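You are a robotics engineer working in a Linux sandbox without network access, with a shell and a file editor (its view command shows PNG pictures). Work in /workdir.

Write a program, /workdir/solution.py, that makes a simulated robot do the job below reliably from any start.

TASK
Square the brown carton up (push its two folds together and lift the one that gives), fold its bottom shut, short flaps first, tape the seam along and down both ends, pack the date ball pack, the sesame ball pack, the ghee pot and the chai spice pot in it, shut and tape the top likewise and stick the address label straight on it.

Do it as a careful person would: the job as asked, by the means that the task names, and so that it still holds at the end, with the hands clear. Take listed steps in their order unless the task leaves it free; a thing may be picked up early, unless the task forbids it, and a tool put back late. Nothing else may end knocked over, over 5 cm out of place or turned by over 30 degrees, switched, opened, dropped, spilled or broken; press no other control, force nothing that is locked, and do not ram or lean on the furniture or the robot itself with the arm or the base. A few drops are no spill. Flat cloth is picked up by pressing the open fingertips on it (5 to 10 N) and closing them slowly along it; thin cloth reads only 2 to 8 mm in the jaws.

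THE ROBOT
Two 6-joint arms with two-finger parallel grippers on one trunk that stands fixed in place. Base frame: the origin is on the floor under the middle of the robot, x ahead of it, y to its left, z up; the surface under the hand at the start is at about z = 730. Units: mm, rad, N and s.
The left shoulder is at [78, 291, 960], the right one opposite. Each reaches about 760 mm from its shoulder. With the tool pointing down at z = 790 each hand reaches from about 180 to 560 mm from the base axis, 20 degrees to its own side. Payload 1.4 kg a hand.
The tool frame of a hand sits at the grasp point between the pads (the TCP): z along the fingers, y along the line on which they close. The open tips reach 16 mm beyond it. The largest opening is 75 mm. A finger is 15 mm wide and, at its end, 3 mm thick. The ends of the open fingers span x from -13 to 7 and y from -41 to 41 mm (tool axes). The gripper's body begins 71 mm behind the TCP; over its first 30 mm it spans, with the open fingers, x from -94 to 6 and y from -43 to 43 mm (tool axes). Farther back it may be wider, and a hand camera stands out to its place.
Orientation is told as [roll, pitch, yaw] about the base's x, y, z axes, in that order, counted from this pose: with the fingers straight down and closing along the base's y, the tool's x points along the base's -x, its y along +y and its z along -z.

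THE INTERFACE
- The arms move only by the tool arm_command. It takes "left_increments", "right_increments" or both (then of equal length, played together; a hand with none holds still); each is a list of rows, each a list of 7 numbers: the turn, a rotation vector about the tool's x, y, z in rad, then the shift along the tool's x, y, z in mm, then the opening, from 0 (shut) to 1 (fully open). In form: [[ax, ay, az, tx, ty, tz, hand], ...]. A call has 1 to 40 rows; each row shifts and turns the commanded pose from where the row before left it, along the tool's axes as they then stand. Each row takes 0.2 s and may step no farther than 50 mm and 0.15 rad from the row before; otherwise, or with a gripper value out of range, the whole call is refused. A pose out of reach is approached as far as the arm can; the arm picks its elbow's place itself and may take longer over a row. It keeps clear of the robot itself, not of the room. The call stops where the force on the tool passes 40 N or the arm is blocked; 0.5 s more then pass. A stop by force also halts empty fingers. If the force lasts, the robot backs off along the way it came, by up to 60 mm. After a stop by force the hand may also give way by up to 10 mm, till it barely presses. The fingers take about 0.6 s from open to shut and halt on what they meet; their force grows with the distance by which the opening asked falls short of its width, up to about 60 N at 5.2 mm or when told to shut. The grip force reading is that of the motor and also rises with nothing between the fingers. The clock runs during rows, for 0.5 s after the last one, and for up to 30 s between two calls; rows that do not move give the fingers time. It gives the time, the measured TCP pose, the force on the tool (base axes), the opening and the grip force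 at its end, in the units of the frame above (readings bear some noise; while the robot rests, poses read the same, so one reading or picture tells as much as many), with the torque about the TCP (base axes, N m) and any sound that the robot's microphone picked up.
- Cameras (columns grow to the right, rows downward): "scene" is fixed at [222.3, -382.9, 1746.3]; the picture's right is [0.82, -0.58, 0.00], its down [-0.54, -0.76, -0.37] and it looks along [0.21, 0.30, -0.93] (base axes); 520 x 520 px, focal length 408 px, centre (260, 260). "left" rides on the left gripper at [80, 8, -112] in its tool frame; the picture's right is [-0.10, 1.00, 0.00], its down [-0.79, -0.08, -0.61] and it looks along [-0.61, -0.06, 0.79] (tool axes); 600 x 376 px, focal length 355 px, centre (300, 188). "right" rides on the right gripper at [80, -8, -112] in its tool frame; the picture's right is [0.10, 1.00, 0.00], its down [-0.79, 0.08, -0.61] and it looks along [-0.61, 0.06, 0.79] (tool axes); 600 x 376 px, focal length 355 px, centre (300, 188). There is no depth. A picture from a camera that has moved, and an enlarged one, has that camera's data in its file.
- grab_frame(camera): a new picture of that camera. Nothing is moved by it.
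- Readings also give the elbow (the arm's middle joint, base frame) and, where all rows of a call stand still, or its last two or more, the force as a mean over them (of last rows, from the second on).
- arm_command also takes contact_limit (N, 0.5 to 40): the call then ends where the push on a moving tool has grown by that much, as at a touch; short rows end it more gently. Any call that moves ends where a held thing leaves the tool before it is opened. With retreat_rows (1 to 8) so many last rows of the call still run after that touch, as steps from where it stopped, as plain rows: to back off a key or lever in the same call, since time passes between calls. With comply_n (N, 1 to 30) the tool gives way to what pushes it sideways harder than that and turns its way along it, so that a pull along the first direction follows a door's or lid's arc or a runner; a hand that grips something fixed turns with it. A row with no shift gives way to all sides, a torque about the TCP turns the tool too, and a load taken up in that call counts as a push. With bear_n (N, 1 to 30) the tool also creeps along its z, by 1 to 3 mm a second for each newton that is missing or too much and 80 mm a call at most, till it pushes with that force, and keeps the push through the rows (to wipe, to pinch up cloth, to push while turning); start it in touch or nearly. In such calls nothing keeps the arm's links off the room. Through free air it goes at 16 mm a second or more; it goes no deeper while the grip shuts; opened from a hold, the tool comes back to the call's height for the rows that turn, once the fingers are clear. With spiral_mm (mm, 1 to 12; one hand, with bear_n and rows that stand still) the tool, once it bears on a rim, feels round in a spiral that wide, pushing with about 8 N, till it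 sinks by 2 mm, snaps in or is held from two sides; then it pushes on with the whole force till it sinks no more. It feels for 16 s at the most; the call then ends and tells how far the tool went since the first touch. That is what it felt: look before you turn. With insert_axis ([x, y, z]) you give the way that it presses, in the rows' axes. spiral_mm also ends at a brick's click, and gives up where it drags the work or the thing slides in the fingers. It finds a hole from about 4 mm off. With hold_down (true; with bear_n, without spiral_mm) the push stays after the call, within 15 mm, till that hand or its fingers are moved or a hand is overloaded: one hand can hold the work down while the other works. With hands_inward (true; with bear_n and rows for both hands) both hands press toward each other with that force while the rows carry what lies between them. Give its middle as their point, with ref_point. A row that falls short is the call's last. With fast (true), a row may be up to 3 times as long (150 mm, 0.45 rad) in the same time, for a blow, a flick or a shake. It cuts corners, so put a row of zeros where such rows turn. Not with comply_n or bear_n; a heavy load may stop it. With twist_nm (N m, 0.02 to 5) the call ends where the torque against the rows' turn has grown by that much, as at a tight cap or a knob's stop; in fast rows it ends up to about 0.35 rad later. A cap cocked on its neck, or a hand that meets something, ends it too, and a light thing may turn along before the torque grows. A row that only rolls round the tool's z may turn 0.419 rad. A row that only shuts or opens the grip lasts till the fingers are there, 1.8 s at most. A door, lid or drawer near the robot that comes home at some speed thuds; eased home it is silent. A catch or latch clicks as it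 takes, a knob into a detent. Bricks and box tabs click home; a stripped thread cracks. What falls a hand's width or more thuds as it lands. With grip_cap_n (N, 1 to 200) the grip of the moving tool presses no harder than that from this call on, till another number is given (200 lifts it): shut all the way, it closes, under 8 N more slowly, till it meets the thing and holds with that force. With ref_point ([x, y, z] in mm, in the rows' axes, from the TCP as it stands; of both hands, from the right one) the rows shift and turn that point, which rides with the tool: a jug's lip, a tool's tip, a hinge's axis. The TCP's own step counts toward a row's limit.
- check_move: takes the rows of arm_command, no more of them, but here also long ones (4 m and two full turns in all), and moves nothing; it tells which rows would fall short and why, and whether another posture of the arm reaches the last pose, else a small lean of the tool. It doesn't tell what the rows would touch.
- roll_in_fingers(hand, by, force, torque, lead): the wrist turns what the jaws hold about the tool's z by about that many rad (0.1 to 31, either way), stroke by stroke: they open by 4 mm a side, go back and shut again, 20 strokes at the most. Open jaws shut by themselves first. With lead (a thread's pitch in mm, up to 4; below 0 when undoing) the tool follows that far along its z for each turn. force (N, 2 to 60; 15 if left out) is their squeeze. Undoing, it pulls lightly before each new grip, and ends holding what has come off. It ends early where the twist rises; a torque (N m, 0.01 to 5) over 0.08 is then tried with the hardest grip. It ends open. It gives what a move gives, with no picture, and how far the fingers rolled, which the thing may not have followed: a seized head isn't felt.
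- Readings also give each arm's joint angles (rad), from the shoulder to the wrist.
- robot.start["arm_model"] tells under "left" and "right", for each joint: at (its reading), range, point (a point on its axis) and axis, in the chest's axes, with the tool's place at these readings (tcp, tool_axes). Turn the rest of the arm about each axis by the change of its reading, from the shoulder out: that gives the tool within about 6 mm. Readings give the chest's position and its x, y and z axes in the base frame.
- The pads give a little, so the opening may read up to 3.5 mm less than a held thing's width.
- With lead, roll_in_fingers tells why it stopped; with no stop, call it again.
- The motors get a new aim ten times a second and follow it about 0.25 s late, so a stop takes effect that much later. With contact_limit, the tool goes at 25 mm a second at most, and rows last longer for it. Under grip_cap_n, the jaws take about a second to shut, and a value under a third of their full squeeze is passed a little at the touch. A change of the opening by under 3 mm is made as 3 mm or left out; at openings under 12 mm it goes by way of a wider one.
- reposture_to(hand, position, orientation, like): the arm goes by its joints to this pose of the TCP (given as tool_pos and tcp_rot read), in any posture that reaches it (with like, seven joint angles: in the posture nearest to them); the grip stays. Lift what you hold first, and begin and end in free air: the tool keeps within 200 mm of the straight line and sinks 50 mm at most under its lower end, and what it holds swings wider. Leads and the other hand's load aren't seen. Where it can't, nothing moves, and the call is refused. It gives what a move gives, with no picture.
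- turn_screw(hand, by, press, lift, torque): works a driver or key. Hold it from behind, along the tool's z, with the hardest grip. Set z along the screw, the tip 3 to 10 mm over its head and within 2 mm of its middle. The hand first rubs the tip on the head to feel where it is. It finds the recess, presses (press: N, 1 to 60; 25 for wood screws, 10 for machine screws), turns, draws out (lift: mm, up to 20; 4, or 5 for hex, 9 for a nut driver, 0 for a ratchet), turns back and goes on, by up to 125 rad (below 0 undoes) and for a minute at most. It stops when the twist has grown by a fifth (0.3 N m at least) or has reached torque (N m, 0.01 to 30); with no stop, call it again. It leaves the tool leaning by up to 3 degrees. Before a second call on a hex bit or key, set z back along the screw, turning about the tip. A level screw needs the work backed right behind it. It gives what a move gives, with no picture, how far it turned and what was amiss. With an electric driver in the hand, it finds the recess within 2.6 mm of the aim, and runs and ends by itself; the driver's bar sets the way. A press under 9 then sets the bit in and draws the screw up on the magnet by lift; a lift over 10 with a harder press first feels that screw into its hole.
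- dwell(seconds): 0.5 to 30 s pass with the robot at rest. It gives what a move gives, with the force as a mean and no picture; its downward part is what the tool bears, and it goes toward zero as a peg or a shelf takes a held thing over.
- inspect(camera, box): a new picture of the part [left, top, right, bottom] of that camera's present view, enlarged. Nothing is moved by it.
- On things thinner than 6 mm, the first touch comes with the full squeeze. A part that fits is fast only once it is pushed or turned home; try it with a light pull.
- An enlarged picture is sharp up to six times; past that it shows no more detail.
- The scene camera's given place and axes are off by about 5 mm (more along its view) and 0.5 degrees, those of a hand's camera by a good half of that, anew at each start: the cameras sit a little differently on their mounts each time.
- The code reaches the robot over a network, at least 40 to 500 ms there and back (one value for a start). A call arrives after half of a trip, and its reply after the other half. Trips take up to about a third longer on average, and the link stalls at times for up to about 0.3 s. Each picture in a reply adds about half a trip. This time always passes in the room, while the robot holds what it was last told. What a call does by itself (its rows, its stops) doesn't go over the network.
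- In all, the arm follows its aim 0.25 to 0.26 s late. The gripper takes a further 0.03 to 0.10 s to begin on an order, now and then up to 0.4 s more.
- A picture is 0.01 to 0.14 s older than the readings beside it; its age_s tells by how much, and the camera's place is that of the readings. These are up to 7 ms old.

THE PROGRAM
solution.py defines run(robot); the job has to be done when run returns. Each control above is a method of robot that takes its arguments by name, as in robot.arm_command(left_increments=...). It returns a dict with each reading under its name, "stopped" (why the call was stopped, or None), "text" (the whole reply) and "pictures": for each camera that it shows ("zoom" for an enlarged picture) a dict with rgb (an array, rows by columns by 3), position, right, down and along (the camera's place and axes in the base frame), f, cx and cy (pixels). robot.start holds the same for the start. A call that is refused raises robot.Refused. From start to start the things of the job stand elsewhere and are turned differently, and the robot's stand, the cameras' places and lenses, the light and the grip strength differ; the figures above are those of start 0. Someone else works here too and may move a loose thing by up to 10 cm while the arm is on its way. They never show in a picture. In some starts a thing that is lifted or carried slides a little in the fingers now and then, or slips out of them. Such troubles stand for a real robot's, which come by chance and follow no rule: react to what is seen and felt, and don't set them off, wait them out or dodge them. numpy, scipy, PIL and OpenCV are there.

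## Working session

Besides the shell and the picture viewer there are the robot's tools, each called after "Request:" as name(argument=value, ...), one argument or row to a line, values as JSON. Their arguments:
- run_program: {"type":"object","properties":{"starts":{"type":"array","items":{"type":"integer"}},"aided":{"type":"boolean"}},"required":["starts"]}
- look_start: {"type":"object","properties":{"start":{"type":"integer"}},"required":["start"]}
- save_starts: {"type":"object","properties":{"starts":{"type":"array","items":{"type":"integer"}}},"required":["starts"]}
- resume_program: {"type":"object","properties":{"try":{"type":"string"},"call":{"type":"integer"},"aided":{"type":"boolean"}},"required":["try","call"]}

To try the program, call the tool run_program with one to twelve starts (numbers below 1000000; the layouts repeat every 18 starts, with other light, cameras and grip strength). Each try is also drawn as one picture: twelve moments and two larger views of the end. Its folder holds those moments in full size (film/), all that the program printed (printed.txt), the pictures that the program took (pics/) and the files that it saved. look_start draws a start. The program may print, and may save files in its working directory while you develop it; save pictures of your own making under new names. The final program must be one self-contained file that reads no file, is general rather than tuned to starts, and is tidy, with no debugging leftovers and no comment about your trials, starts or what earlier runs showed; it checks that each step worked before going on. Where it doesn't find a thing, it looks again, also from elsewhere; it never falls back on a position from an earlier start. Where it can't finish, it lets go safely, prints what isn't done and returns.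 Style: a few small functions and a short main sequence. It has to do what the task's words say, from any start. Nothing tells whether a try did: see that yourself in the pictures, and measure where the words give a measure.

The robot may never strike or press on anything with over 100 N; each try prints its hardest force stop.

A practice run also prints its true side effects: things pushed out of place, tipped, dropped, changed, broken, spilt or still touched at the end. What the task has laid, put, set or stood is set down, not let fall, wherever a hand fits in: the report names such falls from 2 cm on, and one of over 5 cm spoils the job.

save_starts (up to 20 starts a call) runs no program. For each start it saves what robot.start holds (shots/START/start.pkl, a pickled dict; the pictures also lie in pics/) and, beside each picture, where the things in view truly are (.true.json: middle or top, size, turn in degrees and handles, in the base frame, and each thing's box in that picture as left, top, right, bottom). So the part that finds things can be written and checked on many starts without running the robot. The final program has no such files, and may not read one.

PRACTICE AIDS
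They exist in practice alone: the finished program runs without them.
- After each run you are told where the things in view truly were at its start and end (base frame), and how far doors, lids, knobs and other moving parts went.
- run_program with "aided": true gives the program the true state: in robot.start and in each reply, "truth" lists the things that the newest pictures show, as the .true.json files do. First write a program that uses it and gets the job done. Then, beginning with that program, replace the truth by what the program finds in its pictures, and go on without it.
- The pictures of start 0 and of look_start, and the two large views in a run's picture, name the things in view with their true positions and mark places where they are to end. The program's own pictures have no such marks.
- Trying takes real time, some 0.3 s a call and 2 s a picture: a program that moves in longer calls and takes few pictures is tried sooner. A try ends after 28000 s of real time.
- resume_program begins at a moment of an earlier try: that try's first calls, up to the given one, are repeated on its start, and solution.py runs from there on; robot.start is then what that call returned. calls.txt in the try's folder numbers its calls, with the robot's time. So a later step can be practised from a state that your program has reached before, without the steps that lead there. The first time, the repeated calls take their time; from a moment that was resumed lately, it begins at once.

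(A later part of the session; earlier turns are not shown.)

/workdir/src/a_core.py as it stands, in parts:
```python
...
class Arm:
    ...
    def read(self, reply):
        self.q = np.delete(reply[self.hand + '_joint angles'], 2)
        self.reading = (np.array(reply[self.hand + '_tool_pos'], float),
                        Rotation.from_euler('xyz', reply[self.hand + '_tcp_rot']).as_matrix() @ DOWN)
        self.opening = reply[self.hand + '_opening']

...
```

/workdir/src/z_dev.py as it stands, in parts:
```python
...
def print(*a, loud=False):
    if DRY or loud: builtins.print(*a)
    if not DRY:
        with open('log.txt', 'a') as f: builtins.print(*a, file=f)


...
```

Request:
run_program(
  starts=[360,362,365,366,376,273,275,278,286,369],
  aided=true,
)

```text
start 360: the program ran to its end; ended at 540 s after 369 calls; force stops 0; side effects: none; picture: runs/118_start360/film.png
truly, at the start (base frame, mm): brown carton middle [407.0, -113.0, 732.0], turned -91.0 degrees; date ball pack middle [558.0, 227.0, 761.0], turned -75.0 degrees; brown carton inside top [362.0, -112.0, 808.0], turned -91.0 degrees; sesame ball pack middle [476.0, 205.0, 761.0], turned -75.0 degrees; ghee pot middle [373.0, 224.0, 763.0], turned -75.0 degrees; chai spice pot middle [396.0, 137.0, 761.0], turned -75.0 degrees; address label middle [694.0, -15.0, 805.0], turned -72.0 degrees; brown carton left bottom flap middle [323.0, -77.0, 738.0], turned to 0.0 degrees (shut 90.0, open 0.0); brown carton front bottom flap middle [318.0, -112.0, 732.0], turned to 0.0 degrees (shut 90.0, open 0.0); brown carton left wall middle [408.0, -78.0, 738.0], turned to 2.0 degrees (shut 90.0, open 0.0); order board middle [461.0, 201.0, 736.0], turned -75.0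 degrees; brown carton back bottom flap middle [316.0, -262.0, 741.0], turned to 0.0 degrees (shut 90.0, open 0.0); brown carton left top flap middle [493.0, -79.0, 738.0], turned to 0.0 degrees (shut 90.0, open 0.0); brown carton back wall middle [405.0, -263.0, 741.0], turned to 178.0 degrees (shut 90.0, open 0.0); brown carton front top flap middle [496.0, -115.0, 732.0], turned to 0.0 degrees (shut 90.0, open 0.0); brown carton back top flap middle [493.0, -265.0, 741.0], turned to 0.0 degrees (shut 90.0, open 0.0)
truly, at the end (base frame, mm): date ball pack middle [528.0, 214.0, 761.0], turned -78.0 degrees; brown carton inside top [362.0, -112.0, 808.0], turned -91.0 degrees; sesame ball pack middle [459.0, 198.0, 761.0], turned -81.0 degrees; ghee pot middle [373.0, 224.0, 763.0], turned -75.0 degrees; chai spice pot middle [396.0, 137.0, 761.0], turned -75.0 degrees; address label middle [694.0, -15.0, 805.0], turned -72.0 degrees; order board middle [461.0, 201.0, 736.0], turned -75.0 degrees; brown carton left top flap middle [493.0, -79.0, 738.0], turned to 0.0 degrees (shut 90.0, open 0.0); brown carton left wall middle [408.0, -78.0, 738.0], turned to 2.0 degrees (shut 90.0, open 0.0); brown carton left bottom flap middle [323.0, -77.0, 738.0], turned to 0.0 degrees (shut 90.0, open 0.0); brown carton front top flap middle [496.0, -115.0, 732.0], turned to 0.0 degrees (shut 90.0, open 0.0); label feeder middle [718.0, -7.0, 767.0], turned -72.0 degrees; brown carton front bottom flap middle [318.0, -112.0, 732.0], turned to 0.0 degrees (shut 90.0, open 0.0); brown carton back top flap middle [493.0, -265.0, 741.0], turned to 0.0 degrees (shut 90.0, open 0.0); brown carton back wall middle [405.0, -263.0, 741.0], turned to 178.0 degrees (shut 90.0, open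 0.0)
truly, parts that move: brown carton left bottom flap turns from 90 (shut) to 0 (open) degrees: 0 at the start, 0 to 0 on the way, 0 at the end; brown carton front bottom flap turns from 90 (shut) to 0 (open) degrees: 0 at the start, 0 to 0 on the way, 0 at the end; brown carton left wall turns from 90 (shut) to 0 (open) degrees: 2 at the start, 2 to 2 on the way, 2 at the end; brown carton back bottom flap turns from 90 (shut) to 0 (open) degrees: 0 at the start, 0 to 0 on the way, 0 at the end; brown carton left top flap turns from 90 (shut) to 0 (open) degrees: 0 at the start, 0 to 0 on the way, 0 at the end; brown carton back wall turns from 90 (shut) to 0 (open) degrees: 178 at the start, 178 to 178 on the way, 178 at the end; brown carton front top flap turns from 90 (shut) to 0 (open) degrees: 0 at the start, 0 to 0 on the way, 0 at the end; brown carton back top flap turns from 90 (shut) to 0 (open) degrees: 0 at the start, 0 to 0 on the way, 0 at the end
END 11 @ 369

start 362: the program ran to its end; ended at 512 s after 373 calls; force stops 0; side effects: none; picture: runs/118_start362/film.png
truly, at the start (base frame, mm): brown carton middle [380.0, -145.0, 732.0], turned -90.0 degrees; date ball pack middle [314.0, 105.0, 761.0], turned 176.0 degrees; brown carton inside top [335.0, -145.0, 808.0], turned -90.0 degrees; sesame ball pack middle [319.0, 190.0, 761.0], turned 176.0 degrees; ghee pot middle [370.0, 282.0, 763.0], turned 176.0 degrees; chai spice pot middle [280.0, 288.0, 761.0], turned 176.0 degrees; address label middle [594.0, -20.0, 805.0], turned -90.0 degrees; brown carton left bottom flap middle [295.0, -110.0, 738.0], turned to 0.0 degrees (shut 90.0, open 0.0); brown carton left wall middle [380.0, -110.0, 738.0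], turned to 2.0 degrees (shut 90.0, open 0.0); brown carton front bottom flap middle [291.0, -145.0, 732.0], turned to 0.0 degrees (shut 90.0, open 0.0); brown carton left top flap middle [465.0, -110.0, 738.0], turned to 0.0 degrees (shut 90.0, open 0.0); brown carton front top flap middle [469.0, -145.0, 732.0], turned to 0.0 degrees (shut 90.0, open 0.0); order board middle [320.0, 205.0, 736.0], turned 176.0 degrees; brown carton back bottom flap middle [291.0, -295.0, 741.0], turned to 0.0 degrees (shut 90.0, open 0.0); brown carton back wall middle [380.0, -295.0, 741.0], turned to 178.0 degrees (shut 90.0, open 0.0); brown carton back top flap middle [469.0, -295.0, 741.0], turned to 0.0 degrees (shut 90.0, open 0.0)
truly, at the end (base frame, mm): date ball pack middle [319.0, 102.0, 761.0], turned 175.0 degrees; brown carton inside top [335.0, -145.0, 808.0], turned -90.0 degrees; sesame ball pack middle [323.0, 220.0, 761.0], turned 177.0 degrees; ghee pot middle [372.0, 289.0, 763.0], turned 175.0 degrees; chai spice pot middle [280.0, 288.0, 761.0], turned 176.0 degrees; address label middle [594.0, -20.0, 805.0], turned -90.0 degrees; order board middle [320.0, 205.0, 736.0], turned 176.0 degrees; brown carton left wall middle [380.0, -110.0, 738.0], turned to 2.0 degrees (shut 90.0, open 0.0); brown carton left bottom flap middle [295.0, -110.0, 738.0], turned to 0.0 degrees (shut 90.0, open 0.0); brown carton left top flap middle [465.0, -110.0, 738.0], turned to 0.0 degrees (shut 90.0, open 0.0); label feeder middle [620.0, -20.0, 767.0], turned -90.0 degrees; brown carton front bottom flap middle [291.0, -145.0, 732.0], turned to 0.0 degrees (shut 90.0, open 0.0); brown carton front top flap middle [469.0, -145.0, 732.0], turned to 0.0 degrees (shut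 90.0, open 0.0)
truly, parts that move: brown carton left bottom flap turns from 90 (shut) to 0 (open) degrees: 0 at the start, 0 to 0 on the way, 0 at the end; brown carton left wall turns from 90 (shut) to 0 (open) degrees: 2 at the start, 2 to 2 on the way, 2 at the end; brown carton front bottom flap turns from 90 (shut) to 0 (open) degrees: 0 at the start, 0 to 0 on the way, 0 at the end; brown carton left top flap turns from 90 (shut) to 0 (open) degrees: 0 at the start, 0 to 0 on the way, 0 at the end; brown carton front top flap turns from 90 (shut) to 0 (open) degrees: 0 at the start, 0 to 0 on the way, 0 at the end; brown carton back bottom flap turns from 90 (shut) to 0 (open) degrees: 0 at the start, 0 to 0 on the way, 0 at the end; brown carton back wall turns from 90 (shut) to 0 (open) degrees: 178 at the start, 178 to 178 on the way, 178 at the end; brown carton back top flap turns from 90 (shut) to 0 (open) degrees: 0 at the start, 0 to 0 on the way, 0 at the end
END 11 @ 373

start 365: the program ran to its end; ended at 750 s after 446 calls; force stops 0; side effects: none; picture: runs/118_start365/film.png
truly, at the start (base frame, mm): brown carton middle [472.0, -166.0, 732.0], turned -95.0 degrees; date ball pack middle [667.0, 158.0, 761.0], turned -115.0 degrees; brown carton inside top [427.0, -162.0, 808.0], turned -95.0 degrees; sesame ball pack middle [590.0, 194.0, 761.0], turned -115.0 degrees; ghee pot middle [523.0, 275.0, 763.0], turned -115.0 degrees; chai spice pot middle [485.0, 194.0, 761.0], turned -115.0 degrees; address label middle [744.0, -22.0, 805.0], turned -88.0 degrees; brown carton left bottom flap middle [390.0, -123.0, 738.0], turned to 0.0 degrees (shut 90.0, open 0.0); brown carton front bottom flap middle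 [383.0, -158.0, 732.0], turned to 0.0 degrees (shut 90.0, open 0.0); order board middle [576.0, 200.0, 736.0], turned -115.0 degrees; brown carton back bottom flap middle [369.0, -307.0, 741.0], turned to 0.0 degrees (shut 90.0, open 0.0); brown carton left wall middle [475.0, -131.0, 738.0], turned to 2.0 degrees (shut 90.0, open 0.0); brown carton right bottom flap middle [370.0, -343.0, 734.0], turned to -0.0 degrees (shut 90.0, open 0.0); brown carton back wall middle [458.0, -316.0, 741.0], turned to 178.0 degrees (shut 90.0, open 0.0); brown carton left top flap middle [560.0, -139.0, 738.0], turned to 0.0 degrees (shut 90.0, open 0.0); brown carton right wall middle [454.0, -351.0, 734.0], turned to 2.0 degrees (shut 90.0, open 0.0)
truly, at the end (base frame, mm): date ball pack middle [681.0, 141.0, 761.0], turned -137.0 degrees; brown carton inside top [427.0, -162.0, 808.0], turned -95.0 degrees; sesame ball pack middle [567.0, 219.0, 761.0], turned -107.0 degrees; ghee pot middle [523.0, 275.0, 763.0], turned -115.0 degrees; chai spice pot middle [481.0, 194.0, 761.0], turned -116.0 degrees; address label middle [744.0, -22.0, 805.0], turned -88.0 degrees; order board middle [576.0, 200.0, 736.0], turned -115.0 degrees; label feeder middle [770.0, -21.0, 767.0], turned -88.0 degrees; brown carton left top flap middle [560.0, -139.0, 738.0], turned to 0.0 degrees (shut 90.0, open 0.0); brown carton left wall middle [475.0, -131.0, 738.0], turned to 2.0 degrees (shut 90.0, open 0.0); brown carton left bottom flap middle [390.0, -123.0, 738.0], turned to 0.0 degrees (shut 90.0, open 0.0); brown carton front top flap middle [560.0, -175.0, 732.0], turned to 0.0 degrees (shut 90.0, open 0.0); brown carton front bottom flap middle [383.0, -158.0, 732.0], turned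 to 0.0 degrees (shut 90.0, open 0.0)
truly, parts that move: brown carton left bottom flap turns from 90 (shut) to 0 (open) degrees: 0 at the start, 0 to 0 on the way, 0 at the end; brown carton front bottom flap turns from 90 (shut) to 0 (open) degrees: 0 at the start, 0 to 0 on the way, 0 at the end; brown carton back bottom flap turns from 90 (shut) to 0 (open) degrees: 0 at the start, 0 to 0 on the way, 0 at the end; brown carton left wall turns from 90 (shut) to 0 (open) degrees: 2 at the start, 2 to 2 on the way, 2 at the end; brown carton right bottom flap turns from 90 (shut) to 0 (open) degrees: -0 at the start, -0 to -0 on the way, -0 at the end; brown carton back wall turns from 90 (shut) to 0 (open) degrees: 178 at the start, 178 to 178 on the way, 178 at the end; brown carton left top flap turns from 90 (shut) to 0 (open) degrees: 0 at the start, 0 to 0 on the way, 0 at the end; brown carton right wall turns from 90 (shut) to 0 (open) degrees: 2 at the start, 2 to 2 on the way, 2 at the end
  FAILED #2 @136 the sesame ball pack has slipped from the fingers ['cycle:2328', 'grasp:1562', 'go:788', 'move:745', 'heed:764']
END 11 @ 446

start 366: the program ran to its end; ended at 587 s after 372 calls; force stops 0; side effects: none; picture: runs/118_start366/film.png
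truly, at the start (base frame, mm): date ball pack middle [455.0, 229.0, 761.0], turned -12.0 degrees; brown carton inside top [306.0, -179.0, 808.0], turned -81.0 degrees; sesame ball pack middle [437.0, 146.0, 761.0], turned -12.0 degrees; ghee pot middle [373.0, 62.0, 763.0], turned -12.0 degrees; chai spice pot middle [462.0, 43.0, 761.0], turned -12.0 degrees; address label middle [635.0, -10.0, 805.0], turned -70.0 degrees; brown carton left wall middle [344.0, -137.0, 738.0], turned to 2.0 degrees (shut 90.0, open 0.0); brown carton left bottom flap middle [261.0, -151.0, 738.0], turned to 0.0 degrees (shut 90.0, open 0.0); brown carton front bottom flap middle [262.0, -187.0, 732.0], turned to 0.0 degrees (shut 90.0, open 0.0); brown carton left top flap middle [428.0, -123.0, 738.0], turned to 0.0 degrees (shut 90.0, open 0.0); brown carton front top flap middle [438.0, -157.0, 732.0], turned to 0.0 degrees (shut 90.0, open 0.0); brown carton back wall middle [375.0, -320.0, 741.0], turned to 178.0 degrees (shut 90.0, open 0.0); brown carton back bottom flap middle [287.0, -334.0, 741.0], turned to 0.0 degrees (shut 90.0, open 0.0); brown carton back top flap middle [462.0, -305.0, 741.0], turned to 0.0 degrees (shut 90.0, open 0.0); brown carton right wall middle [381.0, -355.0, 734.0], turned to 2.0 degrees (shut 90.0, open 0.0); brown carton right bottom flap middle [297.0, -368.0, 734.0], turned to -0.0 degrees (shut 90.0, open 0.0)
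truly, at the end (base frame, mm): date ball pack middle [462.0, 226.0, 761.0], turned -12.0 degrees; brown carton inside top [306.0, -179.0, 808.0], turned -81.0 degrees; sesame ball pack middle [439.0, 138.0, 761.0], turned -14.0 degrees; ghee pot middle [374.0, 62.0, 763.0], turned -12.0 degrees; chai spice pot middle [462.0, 43.0, 761.0], turned -12.0 degrees; address label middle [635.0, -10.0, 805.0], turned -70.0 degrees; order board middle [434.0, 131.0, 736.0], turned -12.0 degrees; label feeder middle [660.0, -1.0, 767.0], turned -70.0 degrees; brown carton left top flap middle [428.0, -123.0, 738.0], turned to 0.0 degrees (shut 90.0, open 0.0); brown carton front top flap middle [438.0, -157.0, 732.0], turned to 0.0 degrees (shut 90.0, open 0.0); brown carton left wall middle [344.0, -137.0, 738.0], turned to 2.0 degrees (shut 90.0, open 0.0); brown carton left bottom flap middle [261.0, -151.0, 738.0], turned to 0.0 degrees (shut 90.0, open 0.0); brown carton front bottom flap middle [262.0, -187.0, 732.0], turned to 0.0 degrees (shut 90.0, open 0.0); brown carton right bottom flap middle [297.0, -368.0, 734.0], turned to -0.0 degrees (shut 90.0, open 0.0); brown carton back bottom flap middle [287.0, -334.0, 741.0], turned to 0.0 degrees (shut 90.0, open 0.0); brown carton back top flap middle [462.0, -305.0, 741.0], turned to 0.0 degrees (shut 90.0, open 0.0)
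truly, parts that move: brown carton left wall turns from 90 (shut) to 0 (open) degrees: 2 at the start, 2 to 2 on the way, 2 at the end; brown carton left bottom flap turns from 90 (shut) to 0 (open) degrees: 0 at the start, 0 to 0 on the way, 0 at the end; brown carton front bottom flap turns from 90 (shut) to 0 (open) degrees: 0 at the start, 0 to 0 on the way, 0 at the end; brown carton left top flap turns from 90 (shut) to 0 (open) degrees: 0 at the start, 0 to 0 on the way, 0 at the end; brown carton front top flap turns from 90 (shut) to 0 (open) degrees: 0 at the start, 0 to 0 on the way, 0 at the end; brown carton back wall turns from 90 (shut) to 0 (open) degrees: 178 at the start, 178 to 178 on the way, 178 at the end; brown carton back bottom flap turns from 90 (shut) to 0 (open) degrees: 0 at the start, 0 to 0 on the way, 0 at the end; brown carton back top flap turns from 90 (shut) to 0 (open) degrees: 0 at the start, 0 to 0 on the way, 0 at the end
END 11 @ 372

start 376: the program ran to its end; ended at 549 s after 370 calls; force stops 0; side effects: none; picture: runs/118_start376/film.png
truly, at the start (base frame, mm): brown carton middle [393.0, -279.0, 732.0], turned -104.0 degrees; date ball pack middle [405.0, 150.0, 761.0], turned 22.0 degrees; brown carton inside top [350.0, -268.0, 808.0], turned -104.0 degrees; sesame ball pack middle [437.0, 71.0, 761.0], turned 22.0 degrees; ghee pot middle [432.0, -34.0, 763.0], turned 22.0 degrees; chai spice pot middle [515.0, 1.0, 761.0], turned 22.0 degrees; address label middle [634.0, -97.0, 805.0], turned -101.0 degrees; brown carton left bottom flap middle [319.0, -224.0, 738.0], turned to 0.0 degrees (shut 90.0, open 0.0); brown carton front bottom flap middle [307.0, -257.0, 732.0],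 turned to 0.0 degrees (shut 90.0, open 0.0); order board middle [443.0, 57.0, 736.0], turned 22.0 degrees; brown carton left wall middle [401.0, -245.0, 738.0], turned to 2.0 degrees (shut 90.0, open 0.0); brown carton back bottom flap middle [270.0, -403.0, 741.0], turned to 0.0 degrees (shut 90.0, open 0.0); brown carton back wall middle [357.0, -424.0, 741.0], turned to 178.0 degrees (shut 90.0, open 0.0); brown carton left top flap middle [484.0, -265.0, 738.0], turned to 0.0 degrees (shut 90.0, open 0.0); brown carton front top flap middle [479.0, -300.0, 732.0], turned to 0.0 degrees (shut 90.0, open 0.0); brown carton back top flap middle [443.0, -446.0, 741.0], turned to 0.0 degrees (shut 90.0, open 0.0)
truly, at the end (base frame, mm): date ball pack middle [404.0, 153.0, 761.0], turned 25.0 degrees; brown carton inside top [350.0, -268.0, 808.0], turned -104.0 degrees; sesame ball pack middle [438.0, 69.0, 761.0], turned 23.0 degrees; ghee pot middle [432.0, -34.0, 763.0], turned 22.0 degrees; chai spice pot middle [515.0, 0.0, 761.0], turned 22.0 degrees; address label middle [634.0, -97.0, 805.0], turned -101.0 degrees; order board middle [443.0, 57.0, 736.0], turned 22.0 degrees; label feeder middle [659.0, -102.0, 767.0], turned -101.0 degrees; brown carton left wall middle [401.0, -245.0, 738.0], turned to 2.0 degrees (shut 90.0, open 0.0); brown carton left bottom flap middle [319.0, -224.0, 738.0], turned to 0.0 degrees (shut 90.0, open 0.0); brown carton left top flap middle [484.0, -265.0, 738.0], turned to 0.0 degrees (shut 90.0, open 0.0); brown carton front bottom flap middle [307.0, -257.0, 732.0], turned to 0.0 degrees (shut 90.0, open 0.0); brown carton front top flap middle [479.0, -300.0, 732.0], turned to 0.0 degrees (shut 90.0, open 0.0);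 brown carton back bottom flap middle [270.0, -403.0, 741.0], turned to 0.0 degrees (shut 90.0, open 0.0)
truly, parts that move: brown carton left bottom flap turns from 90 (shut) to 0 (open) degrees: 0 at the start, 0 to 0 on the way, 0 at the end; brown carton front bottom flap turns from 90 (shut) to 0 (open) degrees: 0 at the start, 0 to 0 on the way, 0 at the end; brown carton left wall turns from 90 (shut) to 0 (open) degrees: 2 at the start, 2 to 2 on the way, 2 at the end; brown carton back bottom flap turns from 90 (shut) to 0 (open) degrees: 0 at the start, 0 to 0 on the way, 0 at the end; brown carton back wall turns from 90 (shut) to 0 (open) degrees: 178 at the start, 178 to 178 on the way, 178 at the end; brown carton left top flap turns from 90 (shut) to 0 (open) degrees: 0 at the start, 0 to 0 on the way, 0 at the end; brown carton front top flap turns from 90 (shut) to 0 (open) degrees: 0 at the start, 0 to 0 on the way, 0 at the end; brown carton back top flap turns from 90 (shut) to 0 (open) degrees: 0 at the start, 0 to 0 on the way, 0 at the end
END 11 @ 370

start 273: the program ran to its end; ended at 532 s after 385 calls; force stops 0; side effects: none; picture: runs/118_start273/film.png
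truly, at the start (base frame, mm): brown carton middle [362.0, -220.0, 732.0], turned -112.0 degrees; date ball pack middle [320.0, 30.0, 761.0], turned -167.0 degrees; brown carton inside top [321.0, -204.0, 808.0], turned -112.0 degrees; sesame ball pack middle [301.0, 113.0, 761.0], turned -167.0 degrees; ghee pot middle [324.0, 216.0, 763.0], turned -167.0 degrees; chai spice pot middle [236.0, 196.0, 761.0], turned -167.0 degrees; address label middle [545.0, -45.0, 805.0], turned -102.0 degrees; order board middle [297.0, 128.0, 736.0], turned -167.0 degrees; brown carton left bottom flap middle [297.0, -156.0, 738.0], turned to 0.0 degrees (shut 90.0, open 0.0); brown carton front bottom flap middle [280.0, -187.0, 732.0], turned to 0.0 degrees (shut 90.0, open 0.0); brown carton left wall middle [375.0, -188.0, 738.0], turned to 2.0 degrees (shut 90.0, open 0.0); brown carton back bottom flap middle [224.0, -326.0, 741.0], turned to 0.0 degrees (shut 90.0, open 0.0); brown carton back wall middle [306.0, -359.0, 741.0], turned to 178.0 degrees (shut 90.0, open 0.0); brown carton left top flap middle [454.0, -219.0, 738.0], turned to 0.0 degrees (shut 90.0, open 0.0); label feeder middle [570.0, -51.0, 767.0], turned -102.0 degrees; brown carton front top flap middle [445.0, -253.0, 732.0], turned to 0.0 degrees (shut 90.0, open 0.0)
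truly, at the end (base frame, mm): date ball pack middle [326.0, 28.0, 761.0], turned -168.0 degrees; brown carton inside top [321.0, -204.0, 808.0], turned -112.0 degrees; sesame ball pack middle [318.0, 110.0, 761.0], turned -162.0 degrees; ghee pot middle [324.0, 216.0, 763.0], turned -167.0 degrees; chai spice pot middle [236.0, 196.0, 761.0], turned -167.0 degrees; address label middle [545.0, -45.0, 805.0], turned -102.0 degrees; order board middle [297.0, 128.0, 736.0], turned -167.0 degrees; label feeder middle [570.0, -51.0, 767.0], turned -102.0 degrees; brown carton left bottom flap middle [297.0, -156.0, 738.0], turned to 0.0 degrees (shut 90.0, open 0.0); brown carton left wall middle [375.0, -188.0, 738.0], turned to 2.0 degrees (shut 90.0, open 0.0); brown carton front bottom flap middle [280.0, -187.0, 732.0], turned to 0.0 degrees (shut 90.0, open 0.0); brown carton left top flap middle [454.0, -219.0, 738.0], turned to 0.0 degrees (shut 90.0, open 0.0); brown carton back bottom flap middle [224.0, -326.0, 741.0], turned to 0.0 degrees (shut 90.0, open 0.0); brown carton front top flap middle [445.0, -253.0, 732.0], turned to 0.0 degrees (shut 90.0, open 0.0); brown carton back wall middle [306.0, -359.0, 741.0], turned to 178.0 degrees (shut 90.0, open 0.0)
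truly, parts that move: brown carton left bottom flap turns from 90 (shut) to 0 (open) degrees: 0 at the start, 0 to 0 on the way, 0 at the end; brown carton front bottom flap turns from 90 (shut) to 0 (open) degrees: 0 at the start, 0 to 0 on the way, 0 at the end; brown carton left wall turns from 90 (shut) to 0 (open) degrees: 2 at the start, 2 to 2 on the way, 2 at the end; brown carton back bottom flap turns from 90 (shut) to 0 (open) degrees: 0 at the start, 0 to 0 on the way, 0 at the end; brown carton back wall turns from 90 (shut) to 0 (open) degrees: 178 at the start, 178 to 178 on the way, 178 at the end; brown carton left top flap turns from 90 (shut) to 0 (open) degrees: 0 at the start, 0 to 0 on the way, 0 at the end; brown carton front top flap turns from 90 (shut) to 0 (open) degrees: 0 at the start, 0 to 0 on the way, 0 at the end; brown carton back top flap turns from 90 (shut) to 0 (open) degrees: 0 at the start, 0 to 0 on the way, 0 at the end
  FAILED #10 @350 the sesame ball pack has slipped from the fingers ['cycle:2328', 'grasp:1562', 'go:788', 'move:745', 'heed:764']
END 11 @ 385

start 275: the program ran to its end; ended at 785 s after 473 calls; force stops 0; side effects: none; picture: runs/118_start275/film.png
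truly, at the start (base frame, mm): brown carton middle [472.0, -167.0, 732.0], turned -95.0 degrees; date ball pack middle [667.0, 157.0, 761.0], turned -115.0 degrees; brown carton inside top [427.0, -162.0, 808.0], turned -95.0 degrees; sesame ball pack middle [590.0, 194.0, 761.0], turned -115.0 degrees; ghee pot middle [523.0, 275.0, 763.0], turned -115.0 degrees; chai spice pot middle [485.0, 193.0, 761.0], turned -115.0 degrees; address label middle [744.0, -23.0, 805.0], turned -88.0 degrees; brown carton left bottom flap middle [390.0, -124.0, 738.0], turned to 0.0 degrees (shut 90.0, open 0.0); brown carton front bottom flap middle [383.0, -158.0, 732.0], turned to 0.0 degrees (shut 90.0, open 0.0); brown carton left wall middle [475.0, -132.0, 738.0], turned to 2.0 degrees (shut 90.0, open 0.0); brown carton back bottom flap middle [369.0, -307.0, 741.0], turned to 0.0 degrees (shut 90.0, open 0.0); brown carton back wall middle [458.0, -316.0, 741.0], turned to 178.0 degrees (shut 90.0, open 0.0); brown carton left top flap middle [559.0, -140.0, 738.0], turned to 0.0 degrees (shut 90.0, open 0.0); brown carton front top flap middle [560.0, -175.0, 732.0], turned to 0.0 degrees (shut 90.0, open 0.0); brown carton back top flap middle [546.0, -324.0, 741.0], turned to 0.0 degrees (shut 90.0, open 0.0); order board middle [576.0, 200.0, 736.0], turned -115.0 degrees
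truly, at the end (base frame, mm): date ball pack middle [669.0, 159.0, 761.0], turned -148.0 degrees; brown carton inside top [427.0, -162.0, 808.0], turned -95.0 degrees; sesame ball pack middle [560.0, 206.0, 761.0], turned -127.0 degrees; ghee pot middle [510.0, 248.0, 763.0], turned -106.0 degrees; chai spice pot middle [485.0, 194.0, 761.0], turned -115.0 degrees; address label middle [744.0, -23.0, 805.0], turned -88.0 degrees; order board middle [576.0, 200.0, 736.0], turned -115.0 degrees; label feeder middle [769.0, -22.0, 767.0], turned -88.0 degrees; brown carton left top flap middle [559.0, -140.0, 738.0], turned to 0.0 degrees (shut 90.0, open 0.0); brown carton left wall middle [475.0, -132.0, 738.0], turned to 2.0 degrees (shut 90.0, open 0.0); brown carton left bottom flap middle [390.0, -124.0, 738.0], turned to 0.0 degrees (shut 90.0, open 0.0); brown carton front top flap middle [560.0, -175.0, 732.0], turned to 0.0 degrees (shut 90.0, open 0.0)
truly, parts that move: brown carton left bottom flap turns from 90 (shut) to 0 (open) degrees: 0 at the start, 0 to 0 on the way, 0 at the end; brown carton front bottom flap turns from 90 (shut) to 0 (open) degrees: 0 at the start, 0 to 0 on the way, 0 at the end; brown carton left wall turns from 90 (shut) to 0 (open) degrees: 2 at the start, 2 to 2 on the way, 2 at the end; brown carton back bottom flap turns from 90 (shut) to 0 (open) degrees: 0 at the start, 0 to 0 on the way, 0 at the end; brown carton back wall turns from 90 (shut) to 0 (open) degrees: 178 at the start, 178 to 178 on the way, 178 at the end; brown carton left top flap turns from 90 (shut) to 0 (open) degrees: 0 at the start, 0 to 0 on the way, 0 at the end; brown carton front top flap turns from 90 (shut) to 0 (open) degrees: 0 at the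 start, 0 to 0 on the way, 0 at the end; brown carton back top flap turns from 90 (shut) to 0 (open) degrees: 0 at the start, 0 to 0 on the way, 0 at the end
  FAILED #7 @291 a hand is held up ['cycle:2333', 'follow:816']
  FAILED #9 @395 a hand is held up ['cycle:2333', 'follow:816']
END 11 @ 473

start 278: the program ran to its end; ended at 492 s after 358 calls; force stops 0; side effects: none; picture: runs/118_start278/film.png
truly, at the start (base frame, mm): brown carton middle [397.0, -88.0, 732.0], turned -104.0 degrees; date ball pack middle [422.0, 142.0, 761.0], turned -153.0 degrees; brown carton inside top [354.0, -77.0, 808.0], turned -104.0 degrees; sesame ball pack middle [383.0, 217.0, 761.0], turned -153.0 degrees; ghee pot middle [380.0, 322.0, 763.0], turned -153.0 degrees; chai spice pot middle [300.0, 281.0, 761.0], turned -153.0 degrees; address label middle [612.0, 22.0, 805.0], turned -66.0 degrees; order board middle [376.0, 231.0, 736.0], turned -153.0 degrees; brown carton left bottom flap middle [323.0, -33.0, 738.0], turned to 0.0 degrees (shut 90.0, open 0.0); brown carton front bottom flap middle [311.0, -66.0, 732.0], turned to 0.0 degrees (shut 90.0, open 0.0); brown carton left wall middle [405.0, -54.0, 738.0], turned to 2.0 degrees (shut 90.0, open 0.0); brown carton back bottom flap middle [274.0, -211.0, 741.0], turned to 0.0 degrees (shut 90.0, open 0.0); brown carton back wall middle [360.0, -233.0, 741.0], turned to 178.0 degrees (shut 90.0, open 0.0); brown carton left top flap middle [488.0, -75.0, 738.0], turned to 0.0 degrees (shut 90.0, open 0.0); brown carton front top flap middle [483.0, -110.0, 732.0], turned to 0.0 degrees (shut 90.0, open 0.0); brown carton back top flap middle [446.0, -255.0, 741.0], turned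 to 0.0 degrees (shut 90.0, open 0.0)
truly, at the end (base frame, mm): brown carton middle [397.0, -88.0, 732.0], turned -104.0 degrees; date ball pack middle [419.0, 138.0, 761.0], turned -152.0 degrees; brown carton inside top [354.0, -77.0, 808.0], turned -104.0 degrees; sesame ball pack middle [383.0, 217.0, 761.0], turned -150.0 degrees; ghee pot middle [380.0, 322.0, 763.0], turned -153.0 degrees; address label middle [612.0, 22.0, 805.0], turned -66.0 degrees; order board middle [376.0, 231.0, 736.0], turned -153.0 degrees; brown carton left bottom flap middle [323.0, -33.0, 738.0], turned to 0.0 degrees (shut 90.0, open 0.0); label feeder middle [636.0, 33.0, 767.0], turned -66.0 degrees; brown carton left wall middle [405.0, -54.0, 738.0], turned to 2.0 degrees (shut 90.0, open 0.0); brown carton left top flap middle [488.0, -75.0, 738.0], turned to 0.0 degrees (shut 90.0, open 0.0); brown carton front bottom flap middle [311.0, -66.0, 732.0], turned to 0.0 degrees (shut 90.0, open 0.0); brown carton front top flap middle [483.0, -110.0, 732.0], turned to 0.0 degrees (shut 90.0, open 0.0)
truly, parts that move: brown carton left bottom flap turns from 90 (shut) to 0 (open) degrees: 0 at the start, 0 to 0 on the way, 0 at the end; brown carton front bottom flap turns from 90 (shut) to 0 (open) degrees: 0 at the start, 0 to 0 on the way, 0 at the end; brown carton left wall turns from 90 (shut) to 0 (open) degrees: 2 at the start, 2 to 2 on the way, 2 at the end; brown carton back bottom flap turns from 90 (shut) to 0 (open) degrees: 0 at the start, 0 to 0 on the way, 0 at the end; brown carton back wall turns from 90 (shut) to 0 (open) degrees: 178 at the start, 178 to 178 on the way, 178 at the end; brown carton left top flap turns from 90 (shut) to 0 (open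) degrees: 0 at the start, 0 to 0 on the way, 0 at the end; brown carton front top flap turns from 90 (shut) to 0 (open) degrees: 0 at the start, 0 to 0 on the way, 0 at the end; brown carton back top flap turns from 90 (shut) to 0 (open) degrees: 0 at the start, 0 to 0 on the way, 0 at the end
END 11 @ 358

start 286: the program ran to its end; ended at 626 s after 371 calls; force stops 0; side effects: none; picture: runs/118_start286/film.png
truly, at the start (base frame, mm): brown carton middle [393.0, -279.0, 732.0], turned -104.0 degrees; date ball pack middle [405.0, 150.0, 761.0], turned 22.0 degrees; brown carton inside top [350.0, -268.0, 808.0], turned -104.0 degrees; sesame ball pack middle [437.0, 71.0, 761.0], turned 22.0 degrees; ghee pot middle [432.0, -34.0, 763.0], turned 22.0 degrees; chai spice pot middle [515.0, 1.0, 761.0], turned 22.0 degrees; address label middle [634.0, -97.0, 805.0], turned -101.0 degrees; brown carton left bottom flap middle [319.0, -224.0, 738.0], turned to 0.0 degrees (shut 90.0, open 0.0); brown carton front bottom flap middle [307.0, -257.0, 732.0], turned to 0.0 degrees (shut 90.0, open 0.0); brown carton left wall middle [401.0, -245.0, 738.0], turned to 2.0 degrees (shut 90.0, open 0.0); order board middle [443.0, 57.0, 736.0], turned 22.0 degrees; brown carton left top flap middle [484.0, -265.0, 738.0], turned to 0.0 degrees (shut 90.0, open 0.0); brown carton front top flap middle [479.0, -300.0, 732.0], turned to 0.0 degrees (shut 90.0, open 0.0); brown carton back bottom flap middle [270.0, -403.0, 741.0], turned to 0.0 degrees (shut 90.0, open 0.0); brown carton back wall middle [357.0, -424.0, 741.0], turned to 178.0 degrees (shut 90.0, open 0.0); brown carton back top flap middle [443.0, -446.0, 741.0], turned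 to 0.0 degrees (shut 90.0, open 0.0)
truly, at the end (base frame, mm): date ball pack middle [404.0, 150.0, 761.0], turned 24.0 degrees; brown carton inside top [350.0, -268.0, 808.0], turned -104.0 degrees; sesame ball pack middle [436.0, 68.0, 761.0], turned 23.0 degrees; ghee pot middle [432.0, -34.0, 763.0], turned 22.0 degrees; chai spice pot middle [515.0, 0.0, 761.0], turned 22.0 degrees; address label middle [634.0, -97.0, 805.0], turned -101.0 degrees; order board middle [443.0, 57.0, 736.0], turned 22.0 degrees; label feeder middle [659.0, -102.0, 767.0], turned -101.0 degrees; brown carton left wall middle [401.0, -245.0, 738.0], turned to 2.0 degrees (shut 90.0, open 0.0); brown carton left bottom flap middle [319.0, -224.0, 738.0], turned to 0.0 degrees (shut 90.0, open 0.0); brown carton left top flap middle [484.0, -265.0, 738.0], turned to 0.0 degrees (shut 90.0, open 0.0); brown carton front bottom flap middle [307.0, -257.0, 732.0], turned to 0.0 degrees (shut 90.0, open 0.0); brown carton front top flap middle [479.0, -300.0, 732.0], turned to 0.0 degrees (shut 90.0, open 0.0); brown carton back bottom flap middle [270.0, -403.0, 741.0], turned to 0.0 degrees (shut 90.0, open 0.0)
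truly, parts that move: brown carton left bottom flap turns from 90 (shut) to 0 (open) degrees: 0 at the start, 0 to 0 on the way, 0 at the end; brown carton front bottom flap turns from 90 (shut) to 0 (open) degrees: 0 at the start, 0 to 0 on the way, 0 at the end; brown carton left wall turns from 90 (shut) to 0 (open) degrees: 2 at the start, 2 to 2 on the way, 2 at the end; brown carton left top flap turns from 90 (shut) to 0 (open) degrees: 0 at the start, 0 to 0 on the way, 0 at the end; brown carton front top flap turns from 90 (shut) to 0 (open) degrees: 0 at the start, 0 to 0 on the way, 0 at the end; brown carton back bottom flap turns from 90 (shut) to 0 (open) degrees: 0 at the start, 0 to 0 on the way, 0 at the end; brown carton back wall turns from 90 (shut) to 0 (open) degrees: 178 at the start, 178 to 178 on the way, 178 at the end; brown carton back top flap turns from 90 (shut) to 0 (open) degrees: 0 at the start, 0 to 0 on the way, 0 at the end
END 11 @ 371

start 369: the program ran to its end; ended at 569 s after 391 calls; force stops 0; side effects: none; picture: runs/118_start369/film.png
truly, at the start (base frame, mm): brown carton middle [411.0, -243.0, 732.0], turned -75.0 degrees; date ball pack middle [329.0, 112.0, 761.0], turned 102.0 degrees; brown carton inside top [368.0, -255.0, 808.0], turned -75.0 degrees; sesame ball pack middle [412.0, 130.0, 761.0], turned 102.0 degrees; ghee pot middle [515.0, 107.0, 763.0], turned 102.0 degrees; chai spice pot middle [495.0, 195.0, 761.0], turned 102.0 degrees; address label middle [679.0, -27.0, 805.0], turned -90.0 degrees; brown carton left bottom flap middle [320.0, -232.0, 738.0], turned to 0.0 degrees (shut 90.0, open 0.0); brown carton left wall middle [402.0, -209.0, 738.0], turned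 to 2.0 degrees (shut 90.0, open 0.0); brown carton front bottom flap middle [325.0, -266.0, 732.0], turned to 0.0 degrees (shut 90.0, open 0.0); brown carton left top flap middle [484.0, -187.0, 738.0], turned to 0.0 degrees (shut 90.0, open 0.0); brown carton front top flap middle [497.0, -220.0, 732.0], turned to 0.0 degrees (shut 90.0, open 0.0); brown carton back bottom flap middle [365.0, -411.0, 741.0], turned to 0.0 degrees (shut 90.0, open 0.0); brown carton back wall middle [450.0, -388.0, 741.0], turned to 178.0 degrees (shut 90.0, open 0.0); brown carton back top flap middle [536.0, -365.0, 741.0], turned to 0.0 degrees (shut 90.0, open 0.0); order board middle [427.0, 134.0, 736.0], turned 102.0 degrees
truly, at the end (base frame, mm): date ball pack middle [330.0, 105.0, 761.0], turned 101.0 degrees; brown carton inside top [368.0, -255.0, 808.0], turned -75.0 degrees; sesame ball pack middle [426.0, 86.0, 761.0], turned 103.0 degrees; ghee pot middle [515.0, 107.0, 763.0], turned 102.0 degrees; chai spice pot middle [495.0, 195.0, 761.0], turned 102.0 degrees; address label middle [679.0, -27.0, 805.0], turned -90.0 degrees; order board middle [427.0, 134.0, 736.0], turned 102.0 degrees; brown carton left top flap middle [484.0, -187.0, 738.0], turned to 0.0 degrees (shut 90.0, open 0.0); brown carton left wall middle [402.0, -209.0, 738.0], turned to 2.0 degrees (shut 90.0, open 0.0); label feeder middle [705.0, -27.0, 767.0], turned -90.0 degrees; brown carton front top flap middle [497.0, -220.0, 732.0], turned to 0.0 degrees (shut 90.0, open 0.0); brown carton left bottom flap middle [320.0, -232.0, 738.0], turned to 0.0 degrees (shut 90.0, open 0.0); brown carton front bottom flap middle [325.0, -266.0, 732.0], turned to 0.0 degrees (shut 90.0, open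 0.0); brown carton back top flap middle [536.0, -365.0, 741.0], turned to 0.0 degrees (shut 90.0, open 0.0)
truly, parts that move: brown carton left bottom flap turns from 90 (shut) to 0 (open) degrees: 0 at the start, 0 to 0 on the way, 0 at the end; brown carton left wall turns from 90 (shut) to 0 (open) degrees: 2 at the start, 2 to 2 on the way, 2 at the end; brown carton front bottom flap turns from 90 (shut) to 0 (open) degrees: 0 at the start, 0 to 0 on the way, 0 at the end; brown carton left top flap turns from 90 (shut) to 0 (open) degrees: 0 at the start, 0 to 0 on the way, 0 at the end; brown carton front top flap turns from 90 (shut) to 0 (open) degrees: 0 at the start, 0 to 0 on the way, 0 at the end; brown carton back bottom flap turns from 90 (shut) to 0 (open) degrees: 0 at the start, 0 to 0 on the way, 0 at the end; brown carton back wall turns from 90 (shut) to 0 (open) degrees: 178 at the start, 178 to 178 on the way, 178 at the end; brown carton back top flap turns from 90 (shut) to 0 (open) degrees: 0 at the start, 0 to 0 on the way, 0 at the end
END 11 @ 391
```

```bash
cd /workdir; python3 - <<'E'
import glob,re
for l in sorted(glob.glob('runs/118_*/log.txt')):
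    t=open(l).read(); print(l[9:17], [x for x in re.findall(r'see \d+ tape g sure (.*)',t)])
    rows=re.findall(r'^H (\d+) (d\d+) f18 (\w+) (\w+) o (\S+) (\[.*\]|None) (\S+)',t,re.M)
    print('   ',' | '.join(f"{r[1]}{r[2][0]}{r[2][1]} {re.sub(' +',',',r[5][1:-1].strip())} t{r[6]}" for r in rows))
E
cat t_new.out t_old.out; ls *.pkl
```

```text
start273 ['3.5 [ 365 -556  759  -18] moved [-55  -6   0 -18]']
    d19li 4,-5,2 t1 | d19la 5,-5,3 t0 | d27li 3,-5,-7 t7 | d27la 5,-6,-7 t7 | d27li 5,-5,2 t0 | d27la 4,-5,2 t0 | d19li 3,-5,0 t0 | d19la 4,-4,0 t0 | d19li 7,-4,1 t0 | d19la 7,-4,1 t0 | d27li 5,-5,0 t0 | d27la 5,-6,1 t0 | d27li 5,-5,2 t0 | d27la 7,-4,1 t1 | d19li 5,-5,0 t1 | d19la 4,-5,0 t0 | d19li 6,-4,1 t0 | d19la 5,-5,2 t0 | d27li 7,-6,2 t0 | d27la 6,-6,-1 t3
start275 ['3.3 [ 482 -566  759    1] moved [ 62 -16   0   1]']
    d19li -8,3,-5 t14 | d19la -10,4,-5 t14 | d27li -1,4,-3 t5 | d27la -2,4,-4 t7 | d27li -9,2,4 t14 | d27la -9,3,3 t14 | d19li -2,-8,10 t1 | d19la -10,12,-5 t0 | d19li -9,6,-12 t14 | d19la -9,6,-11 t15 | d27li -2,4,1 t1 | d27la -4,3,0 t0 | d27li -8,7,-10 t7 | d27li -11,0,4 t14 | d27la -11,3,4 t14 | d19li -8,2,1 t1 | d19la -8,2,-2 t4 | d19li -5,2,-5 t11 | d19li -10,4,5 t14 | d19la -8,3,7 t15 | d27li -7,1,3 t0 | d27la -6,3,4 t1
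start278 ['3.3 [ 392 -494  759    0] moved [-28  56   0   0]']
    d19li 5,-1,1 t1 | d19la 4,-2,2 t0 | d27li 3,-1,1 t0 | d27la 2,-2,1 t1 | d27li 3,-1,0 t1 | d27la 2,-2,0 t0 | d19li 2,-1,0 t0 | d19la 2,-2,1 t0 | d19li 3,-2,1 t0 | d19la 2,-3,1 t0 | d27li 0,-1,0 t1 | d27la -1,-2,0 t1 | d27li 5,-1,1 t1 | d27la 3,-2,0 t0 | d19li 2,-1,1 t1 | d19la 2,-2,0 t0 | d19li 3,0,0 t1 | d19la 2,-1,0 t0 | d27li 1,-2,1 t1 | d27la 1,-2,1 t0
start286 ['3.6 [ 431 -669  759   -1] moved [  11 -119    0   -1]']
    d19li 0,1,1 t1 | d19la -1,1,0 t0 | d27li -2,2,0 t1 | d27la -4,0,1 t1 | d27li -1,2,0 t1 | d27la -2,1,0 t0 | d19li -1,1,1 t1 | d19la -3,0,0 t0 | d19li -1,1,0 t0 | d19la -2,0,-1 t2 | d27li -1,2,0 t1 | d27la -2,1,1 t0 | d27li -2,1,-1 t1 | d27la -2,1,-6 t7 | d19li -1,1,1 t0 | d19la -3,0,1 t0 | d19li -2,2,0 t1 | d19la -3,0,0 t1 | d27li -1,1,0 t1 | d27la -3,0,1 t1
start360 ['3.5 [ 434 -596  759   -3] moved [ 14 -46   0  -3]']
    d19li 5,-5,2 t1 | d19la 5,-6,2 t0 | d27li 4,-4,0 t1 | d27la 5,-5,0 t0 | d27li 7,-6,-2 t1 | d27la 7,-6,-2 t0 | d19li 5,-4,1 t0 | d19la 6,-4,-1 t0 | d19li 8,-5,2 t1 | d19la 7,-4,2 t0 | d27li 6,-4,0 t1 | d27la 6,-5,-2 t2 | d27li 7,-4,3 t0 | d27la 8,-4,4 t1 | d19li 4,-5,0 t1 | d19la 5,-5,0 t0 | d19li 7,-4,2 t1 | d19la 6,-4,2 t0 | d27li 5,-4,0 t0 | d27la 5,-4,1 t0
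start362 ['3.7 [ 392 -552  759    0] moved [-28  -2   0   0]']
    d19li -2,0,1 t1 | d19la -3,-1,1 t0 | d27li -4,0,-1 t0 | d27la -4,0,-1 t0 | d27li -5,0,-1 t0 | d27la -5,-1,-1 t0 | d19li -6,-1,0 t0 | d19la -6,-2,1 t0 | d19li -5,-2,0 t0 | d19la -4,-1,0 t1 | d27li -4,-1,0 t1 | d27la -3,-2,0 t0 | d27li -4,0,0 t0 | d27la -3,1,0 t0 | d19li -6,-1,-1 t0 | d19la -6,0,0 t0 | d19li -4,-1,1 t0 | d19la -5,-2,1 t1 | d27li -4,0,0 t1 | d27la -4,-1,0 t0
start365 ['0.8 [ 620 -604  759  -47] moved [200 -54   0 -47] NOT FOUND', '1.2 [ 508 -593  759   56] moved [ 88 -43   0  56] NOT FOUND', '2.8 [ 486 -562  759    1] moved [ 66 -12   0   1]']
    d19li -4,5,-2 t12 | d19la -5,9,-4 t12 | d27li -4,9,2 t1 | d27la -5,9,2 t0 | d27li -10,7,-4 t14 | d27la -11,6,-3 t14 | d19li -5,8,1 t0 | d19la -5,8,2 t0 | d19li -7,5,-5 t12 | d19la -9,5,-3 t13 | d27li -4,8,0 t1 | d27la -5,9,0 t0 | d27li -12,8,-15 t10 | d27la -13,6,-15 t10 | d19li -5,8,1 t0 | d19la -5,8,2 t0 | d19li -3,8,-23 t34 | d19la -5,9,-23 t33 | d27li 5,-12,3 t5 | d27la 5,-14,2 t5
start366 ['3.3 [ 368 -526  759    7] moved [-52  24   0   7]']
    d19li 5,-1,1 t0 | d19la 5,0,2 t0 | d27li 4,0,1 t1 | d27la 3,0,1 t0 | d27li 5,1,1 t0 | d27la 6,-1,2 t0 | d19li 5,1,1 t0 | d19la 3,-1,1 t0 | d19li 6,1,1 t0 | d19la 6,0,1 t1 | d27li 4,1,1 t0 | d27la 4,0,2 t0 | d27li 5,-1,1 t1 | d27la 6,-1,1 t0 | d19li 4,1,-1 t0 | d19la 4,-1,0 t0 | d19li 7,1,3 t0 | d19la 6,0,2 t0 | d27li 5,0,1 t0 | d27la 4,-1,1 t1
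start369 ['3.3 [ 416 -584  759   -3] moved [ -4 -34   0  -3]']
    d19li -3,4,1 t0 | d19la -2,3,1 t0 | d27li -2,2,1 t0 | d27la 0,2,2 t0 | d27li -3,3,0 t1 | d27la -2,2,1 t0 | d19li 10,1,-9 t1 | d19la 11,1,-9 t0 | d19li -3,2,0 t0 | d19la -1,1,1 t0 | d27li -1,3,2 t0 | d27la 1,1,2 t1 | d27li -4,2,0 t0 | d27la -3,0,0 t0 | d19li 9,2,-10 t0 | d19la 10,0,-9 t0 | d19li -3,4,1 t1 | d19la -3,4,1 t0 | d27li 10,1,-9 t0 | d27la 12,0,-9 t0
start376 ['3.8 [ 436 -663  759   -1] moved [  16 -113    0   -1]']
    d19li -3,-5,2 t1 | d19la -4,-6,1 t0 | d27li -4,-5,0 t1 | d27la -4,-4,-1 t0 | d27li -6,-6,0 t1 | d27la -6,-5,0 t0 | d19li -6,-5,1 t0 | d19la -5,-5,1 t0 | d19li -3,-4,1 t0 | d19la -4,-6,1 t0 | d27li -4,-5,1 t0 | d27la -4,-5,1 t0 | d27li -5,-3,0 t1 | d27la -6,-5,2 t1 | d19li -5,-5,0 t0 | d19la -5,-4,0 t0 | d19li -4,-5,1 t0 | d19la -4,-6,1 t0 | d27li -3,-4,2 t1 | d27la -3,-5,2 t0
new.pkl
obs8.pkl
old.pkl
```

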